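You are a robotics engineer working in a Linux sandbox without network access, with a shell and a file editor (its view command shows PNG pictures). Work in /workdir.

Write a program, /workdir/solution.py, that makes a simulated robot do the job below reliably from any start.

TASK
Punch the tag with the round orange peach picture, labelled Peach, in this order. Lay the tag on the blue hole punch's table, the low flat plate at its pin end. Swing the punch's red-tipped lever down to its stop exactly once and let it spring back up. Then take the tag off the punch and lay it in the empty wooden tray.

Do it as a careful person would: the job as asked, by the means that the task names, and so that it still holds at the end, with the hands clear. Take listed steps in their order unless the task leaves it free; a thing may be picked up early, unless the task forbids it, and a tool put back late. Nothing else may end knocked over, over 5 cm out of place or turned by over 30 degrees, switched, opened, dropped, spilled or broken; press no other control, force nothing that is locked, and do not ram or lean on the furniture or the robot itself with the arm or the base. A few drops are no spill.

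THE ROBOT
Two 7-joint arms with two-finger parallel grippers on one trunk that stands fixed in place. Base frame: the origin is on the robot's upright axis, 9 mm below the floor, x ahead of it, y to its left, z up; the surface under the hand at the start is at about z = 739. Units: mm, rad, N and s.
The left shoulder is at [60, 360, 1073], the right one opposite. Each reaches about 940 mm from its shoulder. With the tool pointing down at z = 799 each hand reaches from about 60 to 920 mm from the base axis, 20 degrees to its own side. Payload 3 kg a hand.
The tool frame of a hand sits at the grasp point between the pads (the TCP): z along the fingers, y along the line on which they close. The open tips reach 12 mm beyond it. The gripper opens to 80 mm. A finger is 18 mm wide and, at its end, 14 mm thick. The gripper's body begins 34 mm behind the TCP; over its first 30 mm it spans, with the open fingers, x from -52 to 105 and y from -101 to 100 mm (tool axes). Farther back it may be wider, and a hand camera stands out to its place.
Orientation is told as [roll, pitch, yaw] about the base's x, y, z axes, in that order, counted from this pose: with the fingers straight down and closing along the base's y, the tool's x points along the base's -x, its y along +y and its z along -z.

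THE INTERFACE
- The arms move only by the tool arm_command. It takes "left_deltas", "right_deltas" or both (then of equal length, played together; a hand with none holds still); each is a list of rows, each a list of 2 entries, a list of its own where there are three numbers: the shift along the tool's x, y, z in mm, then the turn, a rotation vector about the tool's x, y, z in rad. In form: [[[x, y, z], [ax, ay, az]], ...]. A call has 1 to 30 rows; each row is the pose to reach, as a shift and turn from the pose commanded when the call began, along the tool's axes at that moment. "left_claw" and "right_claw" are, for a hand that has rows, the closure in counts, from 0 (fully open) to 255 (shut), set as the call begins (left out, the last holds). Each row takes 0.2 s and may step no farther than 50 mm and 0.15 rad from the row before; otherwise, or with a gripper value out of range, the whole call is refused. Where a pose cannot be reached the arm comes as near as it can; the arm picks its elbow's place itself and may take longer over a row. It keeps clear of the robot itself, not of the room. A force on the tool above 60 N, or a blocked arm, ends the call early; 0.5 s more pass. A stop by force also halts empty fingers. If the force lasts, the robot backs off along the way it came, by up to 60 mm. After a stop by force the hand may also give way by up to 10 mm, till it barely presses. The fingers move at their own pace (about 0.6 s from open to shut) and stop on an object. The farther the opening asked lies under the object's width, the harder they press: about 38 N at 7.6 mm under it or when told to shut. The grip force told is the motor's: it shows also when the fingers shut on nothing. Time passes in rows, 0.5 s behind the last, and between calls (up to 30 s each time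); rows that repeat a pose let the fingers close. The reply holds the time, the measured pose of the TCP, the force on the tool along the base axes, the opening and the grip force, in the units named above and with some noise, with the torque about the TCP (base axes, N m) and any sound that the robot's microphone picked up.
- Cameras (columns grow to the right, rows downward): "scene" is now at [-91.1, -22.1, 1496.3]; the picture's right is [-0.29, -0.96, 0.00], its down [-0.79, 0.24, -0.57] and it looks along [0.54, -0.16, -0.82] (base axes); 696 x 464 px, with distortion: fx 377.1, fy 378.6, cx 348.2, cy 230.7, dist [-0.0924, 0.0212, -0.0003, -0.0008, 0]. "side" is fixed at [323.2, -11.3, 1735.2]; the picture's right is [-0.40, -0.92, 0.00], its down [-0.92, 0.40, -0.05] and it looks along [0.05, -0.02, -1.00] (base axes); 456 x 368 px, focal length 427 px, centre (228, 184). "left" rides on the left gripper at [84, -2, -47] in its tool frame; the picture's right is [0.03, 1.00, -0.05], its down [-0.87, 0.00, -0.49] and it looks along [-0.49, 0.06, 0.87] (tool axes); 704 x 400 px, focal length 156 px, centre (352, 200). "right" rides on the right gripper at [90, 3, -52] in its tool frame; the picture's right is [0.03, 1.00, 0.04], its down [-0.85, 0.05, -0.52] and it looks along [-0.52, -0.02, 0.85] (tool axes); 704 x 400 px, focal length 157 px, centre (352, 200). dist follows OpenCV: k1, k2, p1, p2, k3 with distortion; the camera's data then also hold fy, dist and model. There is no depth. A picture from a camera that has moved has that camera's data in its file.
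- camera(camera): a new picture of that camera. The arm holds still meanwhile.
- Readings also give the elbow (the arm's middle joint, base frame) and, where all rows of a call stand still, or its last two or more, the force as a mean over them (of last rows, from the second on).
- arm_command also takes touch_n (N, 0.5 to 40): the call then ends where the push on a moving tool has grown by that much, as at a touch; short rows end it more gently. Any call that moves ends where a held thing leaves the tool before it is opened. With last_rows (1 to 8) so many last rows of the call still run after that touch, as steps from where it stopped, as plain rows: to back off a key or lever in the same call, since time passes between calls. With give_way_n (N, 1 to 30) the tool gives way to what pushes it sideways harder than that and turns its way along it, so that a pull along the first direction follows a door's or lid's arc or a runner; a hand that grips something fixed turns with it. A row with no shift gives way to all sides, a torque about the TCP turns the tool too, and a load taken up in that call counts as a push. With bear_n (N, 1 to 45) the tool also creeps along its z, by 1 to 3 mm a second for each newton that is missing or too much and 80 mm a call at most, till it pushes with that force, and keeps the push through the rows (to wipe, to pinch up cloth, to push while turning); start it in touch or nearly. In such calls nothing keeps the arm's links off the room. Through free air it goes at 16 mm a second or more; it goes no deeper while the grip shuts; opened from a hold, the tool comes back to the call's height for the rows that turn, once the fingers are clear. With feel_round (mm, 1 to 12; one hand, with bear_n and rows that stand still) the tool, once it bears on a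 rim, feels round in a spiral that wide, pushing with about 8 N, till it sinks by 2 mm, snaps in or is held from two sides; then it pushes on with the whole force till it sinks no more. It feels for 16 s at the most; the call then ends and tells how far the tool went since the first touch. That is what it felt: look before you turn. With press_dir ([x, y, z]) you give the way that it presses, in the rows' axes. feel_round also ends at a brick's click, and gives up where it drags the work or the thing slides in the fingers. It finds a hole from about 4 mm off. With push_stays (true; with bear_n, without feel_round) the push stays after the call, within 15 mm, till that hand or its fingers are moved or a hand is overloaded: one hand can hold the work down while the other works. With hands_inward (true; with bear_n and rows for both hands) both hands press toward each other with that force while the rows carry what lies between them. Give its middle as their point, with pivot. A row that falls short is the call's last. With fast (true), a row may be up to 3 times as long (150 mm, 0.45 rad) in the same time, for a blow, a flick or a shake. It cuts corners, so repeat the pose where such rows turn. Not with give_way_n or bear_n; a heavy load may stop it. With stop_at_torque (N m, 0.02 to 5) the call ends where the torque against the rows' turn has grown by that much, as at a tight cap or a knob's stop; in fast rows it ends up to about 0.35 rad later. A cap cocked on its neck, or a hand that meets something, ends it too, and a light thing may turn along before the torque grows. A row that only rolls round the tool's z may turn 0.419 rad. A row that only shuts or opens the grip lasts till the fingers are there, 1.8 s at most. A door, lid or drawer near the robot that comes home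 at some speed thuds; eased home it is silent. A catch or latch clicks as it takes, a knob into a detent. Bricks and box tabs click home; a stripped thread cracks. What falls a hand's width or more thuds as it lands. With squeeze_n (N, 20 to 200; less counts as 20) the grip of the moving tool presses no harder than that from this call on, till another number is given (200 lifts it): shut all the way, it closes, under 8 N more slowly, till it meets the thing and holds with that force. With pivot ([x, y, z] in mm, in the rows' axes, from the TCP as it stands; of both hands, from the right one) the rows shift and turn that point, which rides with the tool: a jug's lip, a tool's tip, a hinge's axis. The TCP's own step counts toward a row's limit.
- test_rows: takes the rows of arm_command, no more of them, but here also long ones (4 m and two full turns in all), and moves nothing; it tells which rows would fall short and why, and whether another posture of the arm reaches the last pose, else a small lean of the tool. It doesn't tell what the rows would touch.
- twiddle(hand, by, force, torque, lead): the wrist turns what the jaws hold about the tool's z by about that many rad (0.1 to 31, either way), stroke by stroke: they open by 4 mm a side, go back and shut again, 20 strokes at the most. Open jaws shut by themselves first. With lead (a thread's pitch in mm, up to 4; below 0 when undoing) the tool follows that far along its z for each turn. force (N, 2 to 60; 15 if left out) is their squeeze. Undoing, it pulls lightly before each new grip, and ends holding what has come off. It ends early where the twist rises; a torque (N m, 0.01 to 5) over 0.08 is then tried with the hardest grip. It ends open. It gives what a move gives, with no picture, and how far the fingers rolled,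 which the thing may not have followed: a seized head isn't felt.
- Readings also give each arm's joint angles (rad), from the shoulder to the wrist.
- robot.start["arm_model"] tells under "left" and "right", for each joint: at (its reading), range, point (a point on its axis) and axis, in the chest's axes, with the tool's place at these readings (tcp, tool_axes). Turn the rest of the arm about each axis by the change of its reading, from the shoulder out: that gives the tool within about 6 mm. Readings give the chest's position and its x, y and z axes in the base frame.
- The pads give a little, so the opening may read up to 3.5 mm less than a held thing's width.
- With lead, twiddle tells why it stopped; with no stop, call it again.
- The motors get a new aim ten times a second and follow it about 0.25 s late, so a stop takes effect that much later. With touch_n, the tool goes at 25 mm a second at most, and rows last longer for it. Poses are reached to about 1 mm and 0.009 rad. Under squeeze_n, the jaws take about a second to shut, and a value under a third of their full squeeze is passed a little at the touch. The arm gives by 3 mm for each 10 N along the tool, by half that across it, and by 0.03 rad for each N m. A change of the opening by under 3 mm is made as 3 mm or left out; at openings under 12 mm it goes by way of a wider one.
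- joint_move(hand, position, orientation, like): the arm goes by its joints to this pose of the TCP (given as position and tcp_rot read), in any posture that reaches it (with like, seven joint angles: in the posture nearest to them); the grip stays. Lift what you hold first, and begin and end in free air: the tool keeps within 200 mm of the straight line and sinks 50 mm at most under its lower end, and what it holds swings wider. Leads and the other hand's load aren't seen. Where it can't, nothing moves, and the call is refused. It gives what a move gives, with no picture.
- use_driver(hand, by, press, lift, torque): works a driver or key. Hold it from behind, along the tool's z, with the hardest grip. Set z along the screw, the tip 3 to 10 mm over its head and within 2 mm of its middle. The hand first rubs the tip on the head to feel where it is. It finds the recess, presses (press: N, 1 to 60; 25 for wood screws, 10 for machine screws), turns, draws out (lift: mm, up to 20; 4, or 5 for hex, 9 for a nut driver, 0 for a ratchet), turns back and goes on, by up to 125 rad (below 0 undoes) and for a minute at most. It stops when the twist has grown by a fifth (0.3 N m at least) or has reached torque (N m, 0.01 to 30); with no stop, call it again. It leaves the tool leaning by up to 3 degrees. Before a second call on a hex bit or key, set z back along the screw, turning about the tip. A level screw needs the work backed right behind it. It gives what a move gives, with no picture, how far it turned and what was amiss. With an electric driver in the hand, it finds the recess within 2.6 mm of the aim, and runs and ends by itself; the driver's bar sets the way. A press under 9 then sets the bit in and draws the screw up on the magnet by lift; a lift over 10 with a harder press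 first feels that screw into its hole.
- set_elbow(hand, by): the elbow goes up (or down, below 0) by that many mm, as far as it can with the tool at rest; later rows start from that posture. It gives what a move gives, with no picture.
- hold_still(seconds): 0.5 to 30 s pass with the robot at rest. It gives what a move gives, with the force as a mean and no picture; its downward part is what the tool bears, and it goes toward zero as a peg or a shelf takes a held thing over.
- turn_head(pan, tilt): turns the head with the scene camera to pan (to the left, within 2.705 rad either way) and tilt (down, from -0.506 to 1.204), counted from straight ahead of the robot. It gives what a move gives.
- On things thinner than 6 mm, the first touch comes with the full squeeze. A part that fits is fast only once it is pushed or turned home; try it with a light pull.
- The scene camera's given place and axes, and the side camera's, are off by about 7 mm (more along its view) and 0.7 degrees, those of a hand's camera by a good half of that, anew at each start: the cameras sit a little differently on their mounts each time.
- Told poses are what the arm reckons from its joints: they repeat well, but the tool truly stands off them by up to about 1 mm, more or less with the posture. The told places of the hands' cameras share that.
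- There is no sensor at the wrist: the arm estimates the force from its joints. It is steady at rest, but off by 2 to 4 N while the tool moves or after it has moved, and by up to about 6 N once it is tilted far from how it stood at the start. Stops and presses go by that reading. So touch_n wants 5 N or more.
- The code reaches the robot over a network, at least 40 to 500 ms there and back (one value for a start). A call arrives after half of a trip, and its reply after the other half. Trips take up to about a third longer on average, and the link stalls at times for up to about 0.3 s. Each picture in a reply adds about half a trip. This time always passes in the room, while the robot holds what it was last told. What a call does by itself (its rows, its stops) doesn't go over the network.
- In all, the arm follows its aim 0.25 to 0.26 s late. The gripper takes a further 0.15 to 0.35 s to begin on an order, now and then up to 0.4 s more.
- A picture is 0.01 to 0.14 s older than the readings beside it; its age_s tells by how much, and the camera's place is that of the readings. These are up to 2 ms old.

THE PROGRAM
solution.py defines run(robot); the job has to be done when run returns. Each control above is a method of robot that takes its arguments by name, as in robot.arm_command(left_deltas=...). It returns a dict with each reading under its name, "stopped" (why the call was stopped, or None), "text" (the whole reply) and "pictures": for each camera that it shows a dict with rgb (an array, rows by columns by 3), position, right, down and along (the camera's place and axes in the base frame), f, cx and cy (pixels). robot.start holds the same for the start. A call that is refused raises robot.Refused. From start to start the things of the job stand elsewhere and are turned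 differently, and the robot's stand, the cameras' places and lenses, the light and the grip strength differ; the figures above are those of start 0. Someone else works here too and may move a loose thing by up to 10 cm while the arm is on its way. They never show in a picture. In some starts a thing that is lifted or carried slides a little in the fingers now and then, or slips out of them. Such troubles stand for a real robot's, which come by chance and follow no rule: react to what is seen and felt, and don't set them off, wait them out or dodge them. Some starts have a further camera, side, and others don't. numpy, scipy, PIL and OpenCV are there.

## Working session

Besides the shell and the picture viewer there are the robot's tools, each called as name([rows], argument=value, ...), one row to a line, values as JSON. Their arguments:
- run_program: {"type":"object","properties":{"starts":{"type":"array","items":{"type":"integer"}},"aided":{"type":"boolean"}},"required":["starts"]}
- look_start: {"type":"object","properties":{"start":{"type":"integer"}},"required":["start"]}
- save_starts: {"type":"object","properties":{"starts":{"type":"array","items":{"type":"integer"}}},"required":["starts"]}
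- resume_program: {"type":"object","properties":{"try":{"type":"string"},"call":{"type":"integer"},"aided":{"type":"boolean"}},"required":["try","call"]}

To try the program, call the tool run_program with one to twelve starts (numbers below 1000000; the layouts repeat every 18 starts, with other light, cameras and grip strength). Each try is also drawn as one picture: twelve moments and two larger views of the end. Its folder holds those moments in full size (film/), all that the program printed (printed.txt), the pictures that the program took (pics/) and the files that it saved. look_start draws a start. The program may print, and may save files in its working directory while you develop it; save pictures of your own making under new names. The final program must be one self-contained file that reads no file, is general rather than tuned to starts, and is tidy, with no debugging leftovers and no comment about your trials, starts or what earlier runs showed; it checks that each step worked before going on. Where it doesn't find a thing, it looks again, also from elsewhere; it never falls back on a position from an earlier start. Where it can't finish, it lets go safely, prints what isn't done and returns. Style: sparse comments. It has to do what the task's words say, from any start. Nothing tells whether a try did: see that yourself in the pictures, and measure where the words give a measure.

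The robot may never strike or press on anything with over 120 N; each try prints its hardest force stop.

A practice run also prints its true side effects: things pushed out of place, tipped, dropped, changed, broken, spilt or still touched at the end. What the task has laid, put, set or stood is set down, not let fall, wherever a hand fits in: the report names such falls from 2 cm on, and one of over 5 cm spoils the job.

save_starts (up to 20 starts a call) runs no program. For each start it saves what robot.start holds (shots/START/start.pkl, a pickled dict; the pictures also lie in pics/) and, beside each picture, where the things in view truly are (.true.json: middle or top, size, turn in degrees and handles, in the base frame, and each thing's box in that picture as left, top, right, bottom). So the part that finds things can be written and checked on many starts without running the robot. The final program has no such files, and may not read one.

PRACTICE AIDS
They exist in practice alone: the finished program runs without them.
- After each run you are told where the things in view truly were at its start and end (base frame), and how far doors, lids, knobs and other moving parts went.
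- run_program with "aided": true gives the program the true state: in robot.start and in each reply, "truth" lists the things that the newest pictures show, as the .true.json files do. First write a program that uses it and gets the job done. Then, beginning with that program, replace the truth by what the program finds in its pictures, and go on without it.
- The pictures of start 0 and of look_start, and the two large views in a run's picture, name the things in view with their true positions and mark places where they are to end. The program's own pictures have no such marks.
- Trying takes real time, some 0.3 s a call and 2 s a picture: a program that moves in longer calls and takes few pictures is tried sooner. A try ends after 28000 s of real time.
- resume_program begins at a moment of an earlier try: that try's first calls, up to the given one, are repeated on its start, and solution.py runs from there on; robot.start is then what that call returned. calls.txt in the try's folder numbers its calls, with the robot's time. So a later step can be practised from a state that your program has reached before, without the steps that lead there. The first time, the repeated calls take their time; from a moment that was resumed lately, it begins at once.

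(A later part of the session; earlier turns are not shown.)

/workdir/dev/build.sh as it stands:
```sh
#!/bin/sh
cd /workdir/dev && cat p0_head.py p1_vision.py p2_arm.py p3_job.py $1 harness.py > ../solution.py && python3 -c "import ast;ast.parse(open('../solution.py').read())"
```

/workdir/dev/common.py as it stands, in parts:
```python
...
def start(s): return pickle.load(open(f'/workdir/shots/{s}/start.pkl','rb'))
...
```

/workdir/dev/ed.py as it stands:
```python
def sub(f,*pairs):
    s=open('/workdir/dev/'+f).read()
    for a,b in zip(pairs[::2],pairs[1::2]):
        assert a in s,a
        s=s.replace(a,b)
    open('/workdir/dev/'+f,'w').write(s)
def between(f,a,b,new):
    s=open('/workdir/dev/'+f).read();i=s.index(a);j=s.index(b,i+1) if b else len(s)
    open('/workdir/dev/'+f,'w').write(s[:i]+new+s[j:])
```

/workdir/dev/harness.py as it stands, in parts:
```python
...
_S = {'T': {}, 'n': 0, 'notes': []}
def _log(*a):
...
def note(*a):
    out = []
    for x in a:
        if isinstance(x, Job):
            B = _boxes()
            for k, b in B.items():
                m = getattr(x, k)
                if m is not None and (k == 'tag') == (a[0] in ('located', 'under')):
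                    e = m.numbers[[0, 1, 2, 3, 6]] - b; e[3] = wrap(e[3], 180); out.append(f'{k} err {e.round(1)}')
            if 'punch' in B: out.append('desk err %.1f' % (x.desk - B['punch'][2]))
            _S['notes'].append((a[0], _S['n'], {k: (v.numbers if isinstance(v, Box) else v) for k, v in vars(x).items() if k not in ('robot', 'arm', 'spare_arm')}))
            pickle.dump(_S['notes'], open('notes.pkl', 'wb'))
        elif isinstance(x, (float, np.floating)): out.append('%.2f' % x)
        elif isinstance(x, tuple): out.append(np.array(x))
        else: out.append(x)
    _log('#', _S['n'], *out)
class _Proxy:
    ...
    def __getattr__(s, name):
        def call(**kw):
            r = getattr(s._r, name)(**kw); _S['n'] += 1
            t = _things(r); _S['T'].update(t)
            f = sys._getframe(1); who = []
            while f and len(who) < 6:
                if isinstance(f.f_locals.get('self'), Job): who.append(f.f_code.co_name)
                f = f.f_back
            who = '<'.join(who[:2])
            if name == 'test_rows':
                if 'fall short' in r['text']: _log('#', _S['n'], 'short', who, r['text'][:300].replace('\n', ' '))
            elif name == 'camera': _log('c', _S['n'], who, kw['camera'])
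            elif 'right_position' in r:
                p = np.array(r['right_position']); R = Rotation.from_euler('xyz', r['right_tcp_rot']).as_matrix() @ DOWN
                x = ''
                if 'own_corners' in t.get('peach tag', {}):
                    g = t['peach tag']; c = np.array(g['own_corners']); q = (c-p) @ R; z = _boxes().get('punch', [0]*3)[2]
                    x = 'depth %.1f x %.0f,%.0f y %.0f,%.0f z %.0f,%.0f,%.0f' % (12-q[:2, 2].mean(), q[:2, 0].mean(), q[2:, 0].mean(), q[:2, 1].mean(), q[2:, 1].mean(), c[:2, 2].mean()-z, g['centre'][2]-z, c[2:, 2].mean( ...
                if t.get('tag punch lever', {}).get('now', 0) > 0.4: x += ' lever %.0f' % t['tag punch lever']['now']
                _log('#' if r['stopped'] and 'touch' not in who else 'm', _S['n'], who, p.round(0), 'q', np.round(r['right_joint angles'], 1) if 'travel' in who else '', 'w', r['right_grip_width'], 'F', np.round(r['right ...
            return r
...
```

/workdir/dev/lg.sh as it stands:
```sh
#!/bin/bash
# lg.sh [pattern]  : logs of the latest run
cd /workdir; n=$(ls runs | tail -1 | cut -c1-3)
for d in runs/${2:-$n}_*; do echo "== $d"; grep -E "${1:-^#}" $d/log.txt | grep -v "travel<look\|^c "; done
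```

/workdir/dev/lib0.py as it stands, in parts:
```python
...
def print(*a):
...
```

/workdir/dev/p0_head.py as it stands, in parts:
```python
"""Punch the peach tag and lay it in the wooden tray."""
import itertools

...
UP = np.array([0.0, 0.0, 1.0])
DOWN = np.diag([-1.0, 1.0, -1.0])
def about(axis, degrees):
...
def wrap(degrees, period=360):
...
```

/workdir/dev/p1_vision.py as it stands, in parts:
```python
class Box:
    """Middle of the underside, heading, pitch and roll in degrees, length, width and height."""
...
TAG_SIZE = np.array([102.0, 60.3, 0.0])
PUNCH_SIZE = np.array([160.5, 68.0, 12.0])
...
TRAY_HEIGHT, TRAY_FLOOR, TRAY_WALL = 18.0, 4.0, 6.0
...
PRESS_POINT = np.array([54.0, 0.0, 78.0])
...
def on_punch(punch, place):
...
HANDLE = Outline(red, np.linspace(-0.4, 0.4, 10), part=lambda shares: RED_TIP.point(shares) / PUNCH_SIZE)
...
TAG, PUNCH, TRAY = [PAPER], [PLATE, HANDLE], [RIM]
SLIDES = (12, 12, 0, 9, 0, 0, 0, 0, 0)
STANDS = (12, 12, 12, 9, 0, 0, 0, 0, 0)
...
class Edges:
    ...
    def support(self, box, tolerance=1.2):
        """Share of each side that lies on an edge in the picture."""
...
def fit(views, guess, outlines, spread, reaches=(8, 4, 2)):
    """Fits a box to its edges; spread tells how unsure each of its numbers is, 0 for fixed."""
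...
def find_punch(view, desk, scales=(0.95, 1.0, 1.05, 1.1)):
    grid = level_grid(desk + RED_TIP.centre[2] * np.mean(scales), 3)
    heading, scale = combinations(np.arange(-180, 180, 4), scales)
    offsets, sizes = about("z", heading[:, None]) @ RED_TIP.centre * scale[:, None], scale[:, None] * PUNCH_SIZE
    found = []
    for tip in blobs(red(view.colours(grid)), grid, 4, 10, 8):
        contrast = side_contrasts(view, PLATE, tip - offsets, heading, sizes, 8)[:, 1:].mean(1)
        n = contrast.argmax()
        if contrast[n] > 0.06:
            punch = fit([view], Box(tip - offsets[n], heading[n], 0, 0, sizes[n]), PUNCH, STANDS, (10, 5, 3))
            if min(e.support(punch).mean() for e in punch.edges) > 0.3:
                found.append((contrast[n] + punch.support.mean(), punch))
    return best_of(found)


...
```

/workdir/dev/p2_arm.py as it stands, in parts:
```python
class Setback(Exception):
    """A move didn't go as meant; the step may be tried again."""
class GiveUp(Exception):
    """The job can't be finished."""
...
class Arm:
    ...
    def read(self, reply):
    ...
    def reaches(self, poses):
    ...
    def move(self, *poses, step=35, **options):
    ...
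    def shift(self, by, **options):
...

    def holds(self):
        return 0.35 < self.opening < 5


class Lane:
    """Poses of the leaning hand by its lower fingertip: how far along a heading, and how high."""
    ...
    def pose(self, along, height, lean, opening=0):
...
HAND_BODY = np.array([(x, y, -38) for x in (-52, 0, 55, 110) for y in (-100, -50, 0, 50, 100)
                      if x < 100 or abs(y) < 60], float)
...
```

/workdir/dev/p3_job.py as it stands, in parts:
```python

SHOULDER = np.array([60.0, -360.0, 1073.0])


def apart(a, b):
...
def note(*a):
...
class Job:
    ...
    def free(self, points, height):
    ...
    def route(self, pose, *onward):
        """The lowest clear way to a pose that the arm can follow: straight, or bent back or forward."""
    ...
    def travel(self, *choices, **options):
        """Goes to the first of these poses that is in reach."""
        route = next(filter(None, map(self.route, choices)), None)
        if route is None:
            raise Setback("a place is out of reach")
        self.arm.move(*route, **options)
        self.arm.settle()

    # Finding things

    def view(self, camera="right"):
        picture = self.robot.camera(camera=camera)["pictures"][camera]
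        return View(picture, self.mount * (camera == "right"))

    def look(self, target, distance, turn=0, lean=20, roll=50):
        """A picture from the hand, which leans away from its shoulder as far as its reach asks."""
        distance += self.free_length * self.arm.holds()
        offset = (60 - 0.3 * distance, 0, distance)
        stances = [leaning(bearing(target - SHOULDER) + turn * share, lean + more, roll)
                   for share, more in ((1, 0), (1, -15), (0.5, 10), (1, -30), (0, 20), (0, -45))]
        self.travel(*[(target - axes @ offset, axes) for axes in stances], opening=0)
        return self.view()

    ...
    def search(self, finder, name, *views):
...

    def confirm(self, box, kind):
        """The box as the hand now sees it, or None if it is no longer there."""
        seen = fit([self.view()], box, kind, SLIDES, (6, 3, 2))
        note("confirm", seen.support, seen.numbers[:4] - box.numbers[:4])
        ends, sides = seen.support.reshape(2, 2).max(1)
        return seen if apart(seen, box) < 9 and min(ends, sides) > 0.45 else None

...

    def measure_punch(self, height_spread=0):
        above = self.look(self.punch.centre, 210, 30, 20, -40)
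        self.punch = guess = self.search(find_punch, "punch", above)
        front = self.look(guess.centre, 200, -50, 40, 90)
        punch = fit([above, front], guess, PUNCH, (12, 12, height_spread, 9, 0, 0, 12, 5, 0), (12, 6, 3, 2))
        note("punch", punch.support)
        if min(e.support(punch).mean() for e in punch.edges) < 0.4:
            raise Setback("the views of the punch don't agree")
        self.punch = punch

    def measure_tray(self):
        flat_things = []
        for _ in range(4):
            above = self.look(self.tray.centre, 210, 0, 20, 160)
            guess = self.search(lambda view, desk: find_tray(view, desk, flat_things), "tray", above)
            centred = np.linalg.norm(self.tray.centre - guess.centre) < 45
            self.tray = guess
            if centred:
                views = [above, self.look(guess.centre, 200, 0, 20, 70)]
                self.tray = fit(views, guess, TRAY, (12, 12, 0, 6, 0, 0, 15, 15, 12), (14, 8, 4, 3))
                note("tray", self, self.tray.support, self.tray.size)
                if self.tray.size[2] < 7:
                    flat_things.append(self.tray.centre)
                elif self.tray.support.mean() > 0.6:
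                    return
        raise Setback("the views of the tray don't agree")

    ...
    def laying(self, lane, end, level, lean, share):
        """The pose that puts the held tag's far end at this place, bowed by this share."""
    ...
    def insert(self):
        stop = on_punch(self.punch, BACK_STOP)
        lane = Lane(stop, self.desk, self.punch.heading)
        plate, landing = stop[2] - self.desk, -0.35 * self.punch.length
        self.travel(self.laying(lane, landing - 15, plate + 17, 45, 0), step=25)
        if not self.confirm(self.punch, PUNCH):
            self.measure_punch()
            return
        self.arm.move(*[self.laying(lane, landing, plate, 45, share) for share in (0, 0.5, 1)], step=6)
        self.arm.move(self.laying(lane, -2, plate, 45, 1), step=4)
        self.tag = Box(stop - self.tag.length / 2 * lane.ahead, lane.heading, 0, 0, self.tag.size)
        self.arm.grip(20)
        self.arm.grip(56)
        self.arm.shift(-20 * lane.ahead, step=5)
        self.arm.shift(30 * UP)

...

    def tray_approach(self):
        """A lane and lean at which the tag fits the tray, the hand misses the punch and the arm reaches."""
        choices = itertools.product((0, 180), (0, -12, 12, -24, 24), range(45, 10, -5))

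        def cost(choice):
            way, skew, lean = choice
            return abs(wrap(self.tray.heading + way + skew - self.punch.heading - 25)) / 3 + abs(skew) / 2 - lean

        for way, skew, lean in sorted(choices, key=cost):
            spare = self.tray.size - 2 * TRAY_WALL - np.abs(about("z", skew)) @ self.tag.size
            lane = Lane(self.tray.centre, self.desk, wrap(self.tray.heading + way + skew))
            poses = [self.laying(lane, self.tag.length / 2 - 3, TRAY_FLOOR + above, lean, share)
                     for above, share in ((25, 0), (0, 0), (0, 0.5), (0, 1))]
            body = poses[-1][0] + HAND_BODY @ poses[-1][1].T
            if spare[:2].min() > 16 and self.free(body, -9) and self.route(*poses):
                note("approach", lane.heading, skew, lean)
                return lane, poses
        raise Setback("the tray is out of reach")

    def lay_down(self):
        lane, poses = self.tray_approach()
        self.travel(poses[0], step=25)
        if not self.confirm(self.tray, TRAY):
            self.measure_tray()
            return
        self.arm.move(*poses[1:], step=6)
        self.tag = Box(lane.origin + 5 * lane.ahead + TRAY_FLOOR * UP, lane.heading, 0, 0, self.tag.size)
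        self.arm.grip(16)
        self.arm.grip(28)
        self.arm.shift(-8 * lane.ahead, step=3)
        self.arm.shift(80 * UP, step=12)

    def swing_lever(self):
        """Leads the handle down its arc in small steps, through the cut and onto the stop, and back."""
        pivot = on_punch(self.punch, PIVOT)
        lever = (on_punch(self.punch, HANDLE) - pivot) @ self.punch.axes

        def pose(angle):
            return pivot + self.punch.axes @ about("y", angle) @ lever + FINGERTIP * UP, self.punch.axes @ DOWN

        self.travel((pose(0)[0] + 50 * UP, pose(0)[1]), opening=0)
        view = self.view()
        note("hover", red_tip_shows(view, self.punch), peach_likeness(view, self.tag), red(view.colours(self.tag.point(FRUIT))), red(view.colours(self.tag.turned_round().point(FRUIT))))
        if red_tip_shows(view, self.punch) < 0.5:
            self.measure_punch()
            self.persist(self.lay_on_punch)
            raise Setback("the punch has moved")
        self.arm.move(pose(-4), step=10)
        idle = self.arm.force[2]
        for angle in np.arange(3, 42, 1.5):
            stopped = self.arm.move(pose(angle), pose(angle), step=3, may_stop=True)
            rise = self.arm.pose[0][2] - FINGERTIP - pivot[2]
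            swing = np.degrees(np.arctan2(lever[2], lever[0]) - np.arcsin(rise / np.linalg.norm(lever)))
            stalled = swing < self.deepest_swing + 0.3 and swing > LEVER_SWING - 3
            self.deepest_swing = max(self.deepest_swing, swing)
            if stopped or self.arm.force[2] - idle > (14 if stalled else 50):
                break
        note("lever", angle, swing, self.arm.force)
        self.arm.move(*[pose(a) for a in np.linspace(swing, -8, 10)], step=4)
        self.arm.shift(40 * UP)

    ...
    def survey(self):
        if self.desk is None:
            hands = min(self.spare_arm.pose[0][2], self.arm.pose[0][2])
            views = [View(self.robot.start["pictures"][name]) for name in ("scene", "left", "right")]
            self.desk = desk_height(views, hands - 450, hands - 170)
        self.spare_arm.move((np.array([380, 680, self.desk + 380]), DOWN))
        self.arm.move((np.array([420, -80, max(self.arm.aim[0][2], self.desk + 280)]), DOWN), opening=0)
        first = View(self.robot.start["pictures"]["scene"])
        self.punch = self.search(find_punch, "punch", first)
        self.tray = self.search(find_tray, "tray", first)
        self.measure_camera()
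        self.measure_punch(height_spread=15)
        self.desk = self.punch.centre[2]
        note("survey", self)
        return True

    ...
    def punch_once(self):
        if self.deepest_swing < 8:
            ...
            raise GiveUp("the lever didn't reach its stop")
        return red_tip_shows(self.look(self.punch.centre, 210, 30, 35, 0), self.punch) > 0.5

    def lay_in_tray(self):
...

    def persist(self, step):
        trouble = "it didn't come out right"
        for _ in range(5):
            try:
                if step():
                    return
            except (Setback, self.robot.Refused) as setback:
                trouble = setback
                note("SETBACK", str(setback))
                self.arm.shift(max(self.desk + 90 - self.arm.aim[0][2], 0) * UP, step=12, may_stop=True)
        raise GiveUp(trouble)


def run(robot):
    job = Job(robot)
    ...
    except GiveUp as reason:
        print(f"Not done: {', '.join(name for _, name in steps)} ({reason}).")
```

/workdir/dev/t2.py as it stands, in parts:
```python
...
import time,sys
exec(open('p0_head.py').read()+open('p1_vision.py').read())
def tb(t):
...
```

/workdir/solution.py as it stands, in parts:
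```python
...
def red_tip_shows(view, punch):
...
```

```bash
cd /workdir/dev && python3 - <<'E'
from ed import *
f='p1_vision.py'
sub(f,'PUNCH, STANDS, (10, 5, 3)','PUNCH, SLIDES, (10, 5, 3)','BK=0.2\n','','BK *','0.2 *')
f='p3_job.py'
between(f,'    def measure_punch','    def measure_tray','''    def measure_punch(self):
        scale = self.tag.length / TAG_SIZE[0]
        for _ in range(3):
            views = [self.look(self.punch.centre, *stance) for stance in ((220, 0, 20, 150), (200, -30, 40, 60))]
            guesses = [Box(self.punch.numbers[:6], scale * PUNCH_SIZE)]
            guesses += filter(None, (find_punch(view, self.desk, [scale]) for view in views))
            punch = max((fit(views, guess, PUNCH, STANDS, (16, 10, 6, 3, 2)) for guess in guesses),
                        key=lambda p: p.support.mean())
            note("punch", np.array([e.support(punch).mean() for e in punch.edges]))
            if punch.support.mean() > 0.55 and min(e.support(punch).mean() for e in punch.edges) > 0.25:
                self.punch = punch
                return
            self.punch = self.search(find_punch, "punch")
        raise Setback("the views of the punch don't agree")

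''')
between(f,'        view = self.view()\n        note("hover"','            self.measure_punch()','        if not self.confirm(self.punch, PUNCH):\n')
sub(f,'on_punch(self.punch, HANDLE)','on_punch(self.punch, PRESS_POINT)','self.measure_punch(height_spread=15)','self.measure_punch()',
'''        return red_tip_shows(self.look(self.punch.centre, 210, 30, 35, 0), self.punch) > 0.5
''','''        seen = fit([self.look(self.punch.centre, 210, 0, 30, 20)], self.punch, PUNCH, SLIDES, (6, 3, 2))
        note("sprang", seen.edges[1].support(seen))
        return seen.edges[PUNCH.index(HANDLE)].support(seen, 2).mean() > 0.5
''','def confirm(self, box, kind)','def confirm(self, box, outlines)','box, kind, SLIDES','box, outlines, SLIDES')
sub('harness.py','e[3] = wrap(e[3], 180)',"e[3] = wrap(e[3], 360 if k == 'punch' else 180)",
"_log('#', _S['n'], 'short', who, r['text'][:300]","_log('s', _S['n'], 'short', r['text'][29:300]")
E
cat ik.py; python3 -c "
from common import *
for j in start(0)['arm_model']['right']['joints'] if 'joints' in start(0)['arm_model']['right'] else [start(0)['arm_model']['right']]: print(j)"; grep -h 'travel' ../runs/018_start11/log.txt | cut -c1-95; grep -h '^m 1[45][0-9] lay_down' ../runs/018_start11/log.txt
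```

```text
from common import *
from lib0 import *
def rodr(a,t):
    K=np.array([[0,-a[2],a[1]],[a[2],0,-a[0]],[-a[1],a[0],0]]);return np.eye(3)+np.sin(t)*K+(1-np.cos(t))*K@K
class Chain:
    def __init__(s,st,side):
        m=st['arm_model'][side]; c=np.array(st['chest position'])
        s.q0=np.array(m['at']); s.rng=np.array(m['range']); s.pt=np.array(m['point'])+c; s.ax=np.array(m['axis']); s.ax/=np.linalg.norm(s.ax,axis=1)[:,None]
        s.tcp=np.array(m['tcp'])+c; s.R=np.array(m['tool_axes']).T
    def fk(s,q):
        R=np.eye(3);t=np.zeros(3);P=[];A=[]
        for i in range(7):
            P.append(R@s.pt[i]+t);A.append(R@s.ax[i])
            R=R@rodr(s.ax[i],q[i]-s.q0[i]); t=P[-1]-R@s.pt[i]
        return R@s.tcp+t,R@s.R,np.array(P),np.array(A)
    def ik(s,p,R,q,n=60,m=0.08):
        q=q.copy()
        for _ in range(n):
            pp,RR,P,A=s.fk(q)
            e=np.r_[(p-pp)/300,Rot.from_matrix(R@RR.T).as_rotvec()]
            if np.linalg.norm(e)<1e-3: return q,True
            J=np.vstack([np.cross(A,pp-P).T/300,A.T])
            for k in range(2):
                d=J.T@np.linalg.solve(J@J.T+1e-3*np.eye(6),e)
                bad=((q<=s.rng[:,0]+m+1e-9)&(d<0))|((q>=s.rng[:,1]-m-1e-9)&(d>0))
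                if not bad.any(): break
                J[:,bad]=0
            q=np.clip(q+d*min(1,0.4/(abs(d).max()+1e-9)),s.rng[:,0]+m,s.rng[:,1]-m)
        return q,False
def tilt(head,th,sgn): return Rz(head)@Ry(-th)@Rz(90*sgn)@DOWN
if __name__=='__main__':
  for s in range(18):
    st=start(s);t=truth(s)
    c=np.array(t['peach tag']['own_corners']);near=(c[0]+c[1])/2;far=(c[2]+c[3])/2;h=np.degrees(np.arctan2(*(far-near)[1::-1]))
    top=np.array(t["tag punch's table"]['top']);hp=t["tag punch's table"]['yaw']+90
    tr=t['wooden tag tray'];ht=(tr['yaw']+90)%180-90;tc=np.array(tr['centre'])
    out=f'{s:2d} '
    for side,sg in(('left',-1),('right',1)):
        C=Chain(st,side);out+=' | '+side
        for nm,p,hh in(('near',near,h),('far',far,h+180*sg),('punch',top-Rz(hp)@[52,0,0],hp),('tray%d'%ht,tc-Rz(ht)@[50,0,0],ht),('trayB',tc+Rz(ht)@[50,0,0],ht+180*sg)):
            q=C.q0;best=-1
            for k in np.linspace(0,1,8): q,ok=C.ik(C.tcp+(p+[0,0,30]-C.tcp)*k,Rz((hh+90*sg)*k)@DOWN,q)
            for th in range(0,65,5):
                q,ok=C.ik(p+[0,0,30],tilt(hh,th,sg),q)
                if not ok: break
                best=th
            out+=f' {nm}:{best}'
    print(out)
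{'at': [0.1309, -0.05341, 0.08482, 2.26107, 0.00559, 0.93305, 0.21276], 'range': [[-2.86234, 2.86234], [-1.72788, 1.72788], [-2.86234, 2.86234], [0.10472, 3.03687], [-2.86234, 2.86234], [-0.57596, 3.12414], [-3.64774, 2.07694]], 'point': [[60.0, -360.0, 0.0], [60.0, -360.0, 0.0], [43.3, -362.2, 315.6], [123.8, -344.5, 319.9], [473.4, -268.7, 157.8], [473.4, -268.7, 157.8], [559.5, -250.1, 50.9]], 'axis': [[0.0, 0.0, 1.0], [-0.1306, 0.9914, 0.0], [-0.0529, -0.007, 0.9986], [-0.214, 0.9768, -0.0045], [0.7857, 0.1694, -0.5949], [-0.2107, 0.9775, 0.0], [0.0006, 0.0001, -1.0]], 'slides': [False, False, False, False, False, False, False], 'tcp': [559.5, -250.1, -49.1], 'tool_axes': [[-1.0, 0.0005, -0.0006], [0.0005, 1.0, 0.0001], [0.0006, 0.0001, -1.0]]}
m 5 travel<look [465. 152. 884.] q [ 0.7  0.5  0.2  2.1 -0.3  0.1  1.4] w 0.0 F [-1. -0.  0.] d
m 6 travel<look [465. 152. 885.] q [ 0.7  0.5  0.2  2.1 -0.3  0.1  1.4] w 0.0 F [-1. -0.  0.] d
m 9 travel<look [485. 138. 860.] q [-0.1  0.8  0.8  2.1 -0.8  0.1  0.1] w 0.0 F [ 0.  2. -0.] d
m 10 travel<look [485. 138. 860.] q [-0.1  0.8  0.8  2.1 -0.8  0.1  0.1] w 0.0 F [ 0.  2. -0.] 
m 13 travel<look [434. 173. 845.] q [ 0.1  0.8  0.8  2.  -1.4  0.4 -0.9] w 0.0 F [ 0.  2. -1.] 
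m 14 travel<look [434. 173. 845.] q [ 0.1  0.8  0.8  2.  -1.4  0.4 -0.9] w 0.0 F [ 0.  2. -1.] 
m 17 travel<look [378. 136. 865.] q [ 0.   0.6  1.   2.3 -2.1  0.7  1.4] w 0.0 F [-0.  0. -2.] 
m 18 travel<look [378. 136. 865.] q [ 0.   0.6  1.   2.3 -2.1  0.7  1.4] w 0.0 F [-1.  0. -2.] 
m 21 travel<look [404. 228. 814.] q [ 0.5  0.9  0.8  1.8 -1.8  1.1  0.6] w 0.0 F [-1. -0.  0.] 
m 22 travel<look [404. 228. 814.] q [ 0.5  0.9  0.8  1.8 -1.8  1.1  0.6] w 0.0 F [-1. -0.  0.] 
m 25 travel<look [486. -23. 911.] q [-0.7  0.8  1.3  2.3 -1.1  0.5  0.8] w 0.0 F [-1.  0.  0.] 
m 26 travel<look [486. -23. 912.] q [-0.8  0.8  1.3  2.4 -1.1  0.5  0.8] w 0.0 F [-1.  1.  0.] 
m 29 travel<look [380.  61. 868.] q [ 0.   0.5  1.1  2.3 -1.6  1.1  0.8] w 0.0 F [-0. -1. -0.] 
m 30 travel<look [380.  62. 868.] q [ 0.   0.5  1.1  2.3 -1.6  1.1  0.8] w 0.0 F [-0. -1. -0.] 
m 33 travel<look [440. 159. 860.] q [-0.1  0.9  1.   2.  -1.4  0.6 -1.7] w 0.0 F [-1. -1. -1.] 
m 34 travel<look [440. 159. 860.] q [-0.1  0.9  1.   2.  -1.4  0.6 -1.7] w 0.0 F [-1. -1. -1.] 
m 37 travel<look [407. 214. 850.] q [ 0.3  0.8  0.9  1.9 -1.6  1.   0.4] w 0.0 F [-0. -0. -2.] 
m 38 travel<look [407. 214. 850.] q [ 0.3  0.8  0.9  1.9 -1.6  1.   0.4] w 0.0 F [-0. -0. -2.] 
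m 41 travel<reach_under [434. 207. 780.] q [ 0.4  1.   0.8  1.8 -1.7  1.1  0.6] w 45.6 F [-0. -
m 42 travel<reach_under [434. 207. 780.] q [ 0.4  1.   0.8  1.8 -1.7  1.1  0.6] w 45.6 F [-0. -
m 53 travel<insert [354.  52. 814.] q [ 0.3  0.6  0.8  2.4 -1.8  1.   1. ] w 1.4 F [-1.  0. -1.
m 54 travel<insert [354.  52. 814.] q [ 0.3  0.6  0.8  2.4 -1.8  1.   1. ] w 1.4 F [-1.  0. -1.
m 63 travel<look [390.   4. 852.] q [ 0.1  0.3  0.5  2.5 -1.4  0.1 -1.5] w 0.0 F [-1.  0. -2.] 
m 64 travel<look [390.   4. 852.] q [ 0.1  0.3  0.5  2.5 -1.4  0.1 -1.5] w 0.0 F [-0.  0. -2.] 
m 67 travel<look [362.  62. 842.] q [ 0.4  0.4  0.7  2.4 -1.6  0.7  0.7] w 0.0 F [-0. -2. -1.] 
m 68 travel<look [362.  62. 842.] q [ 0.4  0.4  0.7  2.4 -1.6  0.7  0.7] w 0.0 F [-0. -2. -1.] 
m 71 travel<swing_lever [565.  40. 855.] q [ 0.1  0.7  0.6  1.8 -0.6  0.8  1.1] w 0.0 F [-1.  1
m 72 travel<swing_lever [564.  40. 854.] q [ 0.1  0.7  0.6  1.8 -0.6  0.8  1.1] w 0.0 F [-1.  1
m 93 travel<look [469. -74. 885.] q [-0.8  0.6  1.   2.6 -1.1 -0.1 -0.1] w 0.0 F [-0.  0. -1.] 
m 94 travel<look [469. -74. 885.] q [-0.8  0.6  1.   2.6 -1.1 -0.1 -0.1] w 0.0 F [-0.  1. -1.] 
m 100 travel<look [ 370. -258.  924.] q [-1.8  0.9  1.9  2.9 -1.1  1.  -2. ] w 0.0 F [-1.  1. -
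m 101 travel<look [ 370. -258.  924.] q [-1.8  0.9  1.9  2.9 -1.1  1.  -2. ] w 0.0 F [-2.  1. -
m 107 travel<look [ 362. -262.  914.] q [-2.   0.7  2.1  3.  -1.   0.7 -0.6] w 0.0 F [ 0.  0. -
m 108 travel<look [ 362. -262.  914.] q [-2.   0.7  2.1  3.  -1.   0.7 -0.6] w 0.0 F [ 0.  0. -
m 111 travel<look [392.   3. 852.] q [-0.5  0.6  1.1  2.5 -1.6  0.4 -1.4] w 0.0 F [-0.  0. -1.]
m 112 travel<look [392.   3. 852.] q [-0.5  0.6  1.1  2.5 -1.6  0.4 -1.4] w 0.0 F [-0.  0. -1.]
m 115 travel<look [363.  62. 844.] q [-0.2  0.7  1.2  2.4 -1.8  1.1  0.7] w 0.0 F [-1. -1. -0.]
m 116 travel<look [363.  62. 844.] q [-0.2  0.7  1.2  2.4 -1.8  1.1  0.7] w 0.0 F [-1. -1. -0.]
m 119 travel<reach_under [386.  50. 773.] q [-0.   0.9  1.   2.3 -1.9  1.1  0.8] w 28.0 F [-0. 
m 120 travel<reach_under [386.  50. 773.] q [-0.   0.9  1.   2.3 -1.9  1.1  0.8] w 28.0 F [-0. 
m 143 travel<lay_down [ 372. -259.  822.] q [-1.3  0.3  1.4  2.9 -2.7  0.4  0.9] w 1.5 F [-0.  
m 144 travel<lay_down [ 372. -258.  822.] q [-1.3  0.3  1.4  2.9 -2.7  0.4  0.9] w 1.5 F [-0.  
m 164 travel<look [ 418. -245.  922.] q [-1.5  0.7  1.8  2.6 -0.8  1.1 -2.2] w 0.0 F [ 1. -0. -
m 165 travel<look [ 418. -245.  922.] q [-1.5  0.7  1.8  2.6 -0.8  1.1 -2.2] w 0.0 F [ 1. -0. -
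m 171 travel<look [ 362. -261.  915.] q [-2.1  0.6  2.2  3.  -0.8  0.7 -0.7] w 0.0 F [ 0.  0. -
m 172 travel<look [ 362. -261.  915.] q [-2.1  0.6  2.2  3.  -0.8  0.7 -0.7] w 0.0 F [ 0. -0. -
m 177 travel<look [ 318. -267.  844.] q [-2.   0.2  2.   2.9 -2.5  0.1 -0.5] w 0.0 F [-1.  0. -
m 178 travel<look [ 318. -267.  844.] q [-2.   0.2  2.   2.9 -2.5  0.1 -0.5] w 0.0 F [-1.  0. -
m 181 travel<look [ 321. -203.  834.] q [-1.8  0.1  2.5  2.9 -1.6  0.6  1.1] w 0.0 F [-0. -1. -
m 182 travel<look [ 321. -203.  834.] q [-1.8  0.1  2.5  2.9 -1.6  0.6  1.1] w 0.0 F [-0. -1. -
m 146 lay_down<lay_in_tray [ 342. -264.  756.] q  w 1.5 F [ 0. -1.  0.] depth 14.9 x -1,-0 y 1,-48 z 42,15,3 
m 147 lay_down<lay_in_tray [ 342. -264.  756.] q  w 15.5 F [ 0. -1.  0.] depth -20.1 x -0,-0 y 18,-64 z 3,3,3 
m 148 lay_down<lay_in_tray [ 342. -264.  756.] q  w 27.4 F [ 0. -1.  0.] depth -20.1 x -0,-0 y 18,-64 z 3,3,3 
m 149 lay_down<lay_in_tray [ 335. -266.  756.] q  w 27.4 F [ 1. -1. -1.] depth -24.3 x -0,-0 y 11,-71 z 3,3,3 
m 150 lay_down<lay_in_tray [ 335. -266.  800.] q  w 27.4 F [ 0. -1. -2.] depth -60.5 x -0,-0 y 37,-45 z 3,3,3 
```

```bash
cd /workdir/dev && python3 - <<'E'
from ed import *
f='p3_job.py'
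sub(f,'''        offset = (60 - 0.3 * distance, 0, distance)
''','''        offset = (60 - 0.3 * distance, 0, distance)
        lean -= max(520 - np.linalg.norm((target - SHOULDER)[:2]), 0) / 7
''')
between(f,'    def tray_approach','    def lay_down','''    def tray_approach(self):
        """A lane and lean at which the tag fits the tray, the hand misses the punch and the arm reaches."""
        def cost(choice):
            turn, lean = choice
            askew = abs(wrap(turn, 90)) / 2 + 12 * (abs(wrap(turn, 180)) > 45)
            return abs(wrap(self.tray.heading + turn - self.punch.heading - 25)) / 5 + askew - 2 * lean

        for turn, lean in sorted(itertools.product(range(0, 360, 15), range(45, 10, -5)), key=cost):
            spare = self.tray.size - 2 * TRAY_WALL - np.abs(about("z", turn)) @ self.tag.size
            lane = Lane(self.tray.centre, self.desk, wrap(self.tray.heading + turn))
            poses = [self.laying(lane, self.tag.length / 2 - 3, TRAY_FLOOR + above, lean, share)
                     for above, share in ((25, 0), (0, 0), (0, 0.5), (0, 1))]
            place, axes = poses[-1]
            away = [(place - 8 * lane.ahead + rise * UP, axes) for rise in (0, 70)]
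            if (spare[:2].min() > 16 and abs(lane.heading) < 115 and self.free(place + HAND_BODY @ axes.T, -9)
                    and self.route(*poses, *away)):
                note("approach", lane.heading, turn, lean)
                return lane, poses, away
        raise Setback("the tray is out of reach")

''')
sub(f,'lane, poses = self.tray_approach()','lane, poses, away = self.tray_approach()',
'''        self.arm.shift(-8 * lane.ahead, step=3)
        self.arm.shift(80 * UP, step=12)
''','''        self.arm.move(*away, step=6)
''')
between(f,'    def persist','def run','''    def persist(self, step):
        trouble = "it didn't come out right"
        for _ in range(10):
            try:
                if step():
                    return
            except (Setback, self.robot.Refused) as setback:
                trouble = setback
                note("SETBACK", str(setback))
                self.withdraw()
        raise GiveUp(trouble)


''')
sub(f,'''    # Finding things
''','''    def withdraw(self):
        """Backs the hand off and up to its place of rest, and brings the arm into an easy posture."""
        place, axes = self.arm.aim
        rest = np.r_[REST, self.desk + 250]
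        behind = place - 25 * axes[:, 2] * (1, 1, 0)
        self.arm.move((behind, axes), (np.r_[behind[:2], max(place[2], self.desk + 190)], axes), may_stop=True)
        self.arm.move((rest, DOWN), may_stop=True)
        if self.arm.pose[0][2] > self.desk + 180:
            self.arm.unwind(rest)

    # Finding things
''','''1073.0])
''','''1073.0])
REST, PARKING = (420, -80), (380, 680)
''','np.array([380, 680, self.desk + 380])','np.r_[PARKING, self.desk + 380]','np.array([420, -80, max(self.arm.aim[0][2], self.desk + 280)])','np.r_[REST, max(self.arm.aim[0][2], self.desk + 280)]',
'''({reason}).")
''','''({reason}).")
    job.withdraw()
''')
sub('p2_arm.py','''    def holds(self):''','''    def unwind(self, place):
        """Goes by the joints to this place, fingers down, in the posture nearest to the first one."""
        with contextlib.suppress(self.robot.Refused):
            self.read(self.robot.joint_move(hand=self.side, position=place.tolist(), orientation=[0, 0, 0],
                                            like=list(self.robot.start[self.side + "_joint angles"])))
            self.aim = self.pose

    def holds(self):''')
sub('p0_head.py','import itertools','import contextlib\nimport itertools')
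sub('harness.py',"if 'travel' in who else","if 'travel' in who or 'withdraw' in who else")
E
./build.sh
```

```text
(no output)
```

run_program(starts=[110])

```text
start 110: the program ran to its end; ended at 211 s after 151 calls; force stops 0; side effects: none; picture: runs/019_start110/film.png
truly, at the start (base frame, mm): peach tag middle [541.0, 291.0, 816.0], its own corners [[484.0, 323.0, 816.0], [486.0, 256.0, 816.0], [598.0, 259.0, 816.0], [597.0, 325.0, 816.0]], 100% lying open; tag punch's table top [494.0, 111.0, 808.0], turned -93.0 degrees; tag punch lever middle [592.0, 106.0, 866.0], turned to -0.0 degrees (shut 0.0, open 21.0); wooden tag tray middle [485.0, -31.0, 805.0], turned 158.0 degrees; plum tag middle [690.0, -51.0, 795.0], its own corners [[637.0, -12.0, 795.0], [630.0, -78.0, 795.0], [742.0, -90.0, 795.0], [749.0, -24.0, 795.0]], 100% lying open; cream ribbon reel middle [541.0, 291.0, 805.0], turned -93.0 degrees; needle bar middle [729.0, -398.0, 947.0], slid to 0.0 (shut -1.0, open 24.0); accessory drawer middle [723.0, -326.0, 838.0], slid to 0.0 (shut 0.0, open 60.0); lemon tag middle [690.0, 38.0, 795.0], its own corners [[632.0, 68.0, 795.0], [635.0, 2.0, 795.0], [748.0, 8.0, 795.0], [744.0, 74.0, 795.0]], 100% lying open; thread tension dial middle [688.0, -454.0, 1050.0], turned to 90.0 degrees (shut 0.0, open 180.0); presser foot middle [743.0, -399.0, 919.0], slid to 6.6 (shut 0.0, open 10.0); bobbin cover middle [665.0, -395.0, 879.0], slid to 0.0 (shut 0.0, open 39.0); brown thread bobbin middle [685.0, -396.0, 869.0], turned -93.0 degrees; feed dog middle [728.0, -398.0, 878.0], slid to -0.0 (shut -1.0, open 3.0); presser foot lever middle [849.0, -391.0, 977.0], turned to 70.0 degrees (shut 0.0, open 70.0);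 rotary hook middle [685.0, -396.0, 857.0], turned to -0.0 degrees (shut 0.0, open 360.0)
truly, at the end (base frame, mm): peach tag middle [500.0, -34.0, 800.0], its own corners [[461.0, 18.0, 803.0], [436.0, -43.0, 803.0], [539.0, -86.0, 800.0], [565.0, -25.0, 800.0]], 100% lying open; tag punch's table top [494.0, 112.0, 808.0], turned -93.0 degrees; tag punch lever middle [592.0, 106.0, 866.0], turned to -0.0 degrees (shut 0.0, open 21.0); wooden tag tray middle [485.0, -31.0, 805.0], turned 158.0 degrees; tag punch middle [568.0, 108.0, 824.0], turned -93.0 degrees; plum tag middle [690.0, -51.0, 795.0], its own corners [[637.0, -12.0, 795.0], [630.0, -78.0, 795.0], [742.0, -90.0, 795.0], [749.0, -24.0, 795.0]], 100% lying open; lemon tag middle [692.0, 37.0, 795.0], its own corners [[632.0, 63.0, 795.0], [639.0, -3.0, 795.0], [751.0, 10.0, 795.0], [744.0, 76.0, 795.0]], 100% lying open; apple tag middle [699.0, 126.0, 795.0], its own corners [[646.0, 163.0, 795.0], [640.0, 97.0, 795.0], [752.0, 88.0, 795.0], [758.0, 154.0, 795.0]], 100% lying open; bobbin cover middle [665.0, -395.0, 879.0], slid to 0.0 (shut 0.0, open 39.0); accessory drawer middle [723.0, -326.0, 838.0], slid to 0.0 (shut 0.0, open 60.0); brown thread bobbin middle [685.0, -396.0, 869.0], turned -93.0 degrees
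truly, parts that move: tag punch lever turns from 0 (shut) to 21 (open) degrees: -0 at the start, -0 to 21 on the way, -0 at the end; needle bar slides from -1 (shut) to 24 (open) mm: 0 at the start, 0 to 0 on the way, 0 at the end; accessory drawer slides from 0 (shut) to 60 (open) mm: 0 at the start, 0 to 0 on the way, 0 at the end; thread tension dial turns from 0 (shut) to 180 (open) degrees: 90 at the start, 90 to 90 on the way, 90 at the end; presser foot slides from 0 (shut) to 10 (open) mm: 6.6 at the start, 6.6 to 6.6 on the way, 6.6 at the end; bobbin cover slides from 0 (shut) to 39 (open) mm: 0 at the start, 0 to 0 on the way, 0 at the end; feed dog slides from -1 (shut) to 3 (open) mm: -0 at the start, -0 to -0 on the way, -0 at the end; presser foot lever turns from 0 (shut) to 70 (open) degrees: 70 at the start, 70 to 70 on the way, 70 at the end
```

```bash
cd /workdir && dev/lg.sh '^#|^s|Error|withdraw' | grep -v 'touch True\| under' | cut -c1-150
```

```text
== runs/019_start110
# 23 calib 5 [ 0.    0.01  0.    1.93 -1.79  4.2 ] 1.00
# 31 punch [0.82 1.   0.86 0.57]
# 31 survey
# 39 measure True 1.00 [0.8  0.78 0.82 0.8 ] [-0.24  0.51 -0.16 -0.9   0.26 -0.69]
# 39 located [0.16 0.26] [-39.07 186.66   3.98]
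# 46 confirm [1.   0.69 1.   0.94] [ 0.08  0.2   0.   -0.01]
# 55 confirm [0.93 0.8  0.9  0.6 ] [-0.88 -0.1   0.   -0.09]
# 69 measure False 0.70 [0.6  0.49 0.67 0.53] [ 3.17 -0.33 -1.01 -3.59  1.95 -3.77]
# 69 located [ 1.61 -0.07] [1.46 0.95 0.54]
# 73 confirm [0.15 0.6  0.98 0.96] [-0.36  0.71  0.   -0.18]
# 90 lever 25.50 21.04 [ 2.7 -0.1 17. ]
# 96 sprang [1.  0.9 0.  1. ]
# 104 tray [1. 1. 1. 1.] [183.17 135.29  22.28]
# 112 measure False 0.72 [0.6  0.49 0.67 0.52] [ 2.72 -0.7  -0.94 -2.37  2.27 -3.  ]
# 112 located [ 1.4  -0.11] [1.05 1.15 0.25]
# 119 confirm [0.69 0.44 0.88 0.25] [ 1.9  -0.04  0.    1.24]
# 124 approach -22.16 180 45
# 128 confirm [0.3  0.85 0.45 1.  ] [0.28 0.26 0.   0.03]
# 140 tray [1. 1. 1. 1.] [182.91 134.98  22.65]
# 148 measure True 0.36 [0.74 0.32 0.79 0.79] [ 0.67  3.21 -6.45  0.55  4.71  2.14]
# 148 located [ 1.03 -1.28] [-10.18 163.11  20.61]
m 149 withdraw [397.  -3. 985.] q [ 1.  -0.1 -0.1  2.5 -1.   0.6  0.2] w 0.0 F [-0. -1. -1.]  
m 150 withdraw [ 420.  -79. 1045.] q [ 1.  -0.3 -0.3  2.4 -0.1  1.   0.7] w 0.0 F [ 2. -0. -0.]  
m 151 withdraw [ 420.  -80. 1045.] q [ 0.5 -0.2  0.1  2.4  0.   1.   0.6] w 0.0 F [ 2. -0. -1.]  
```

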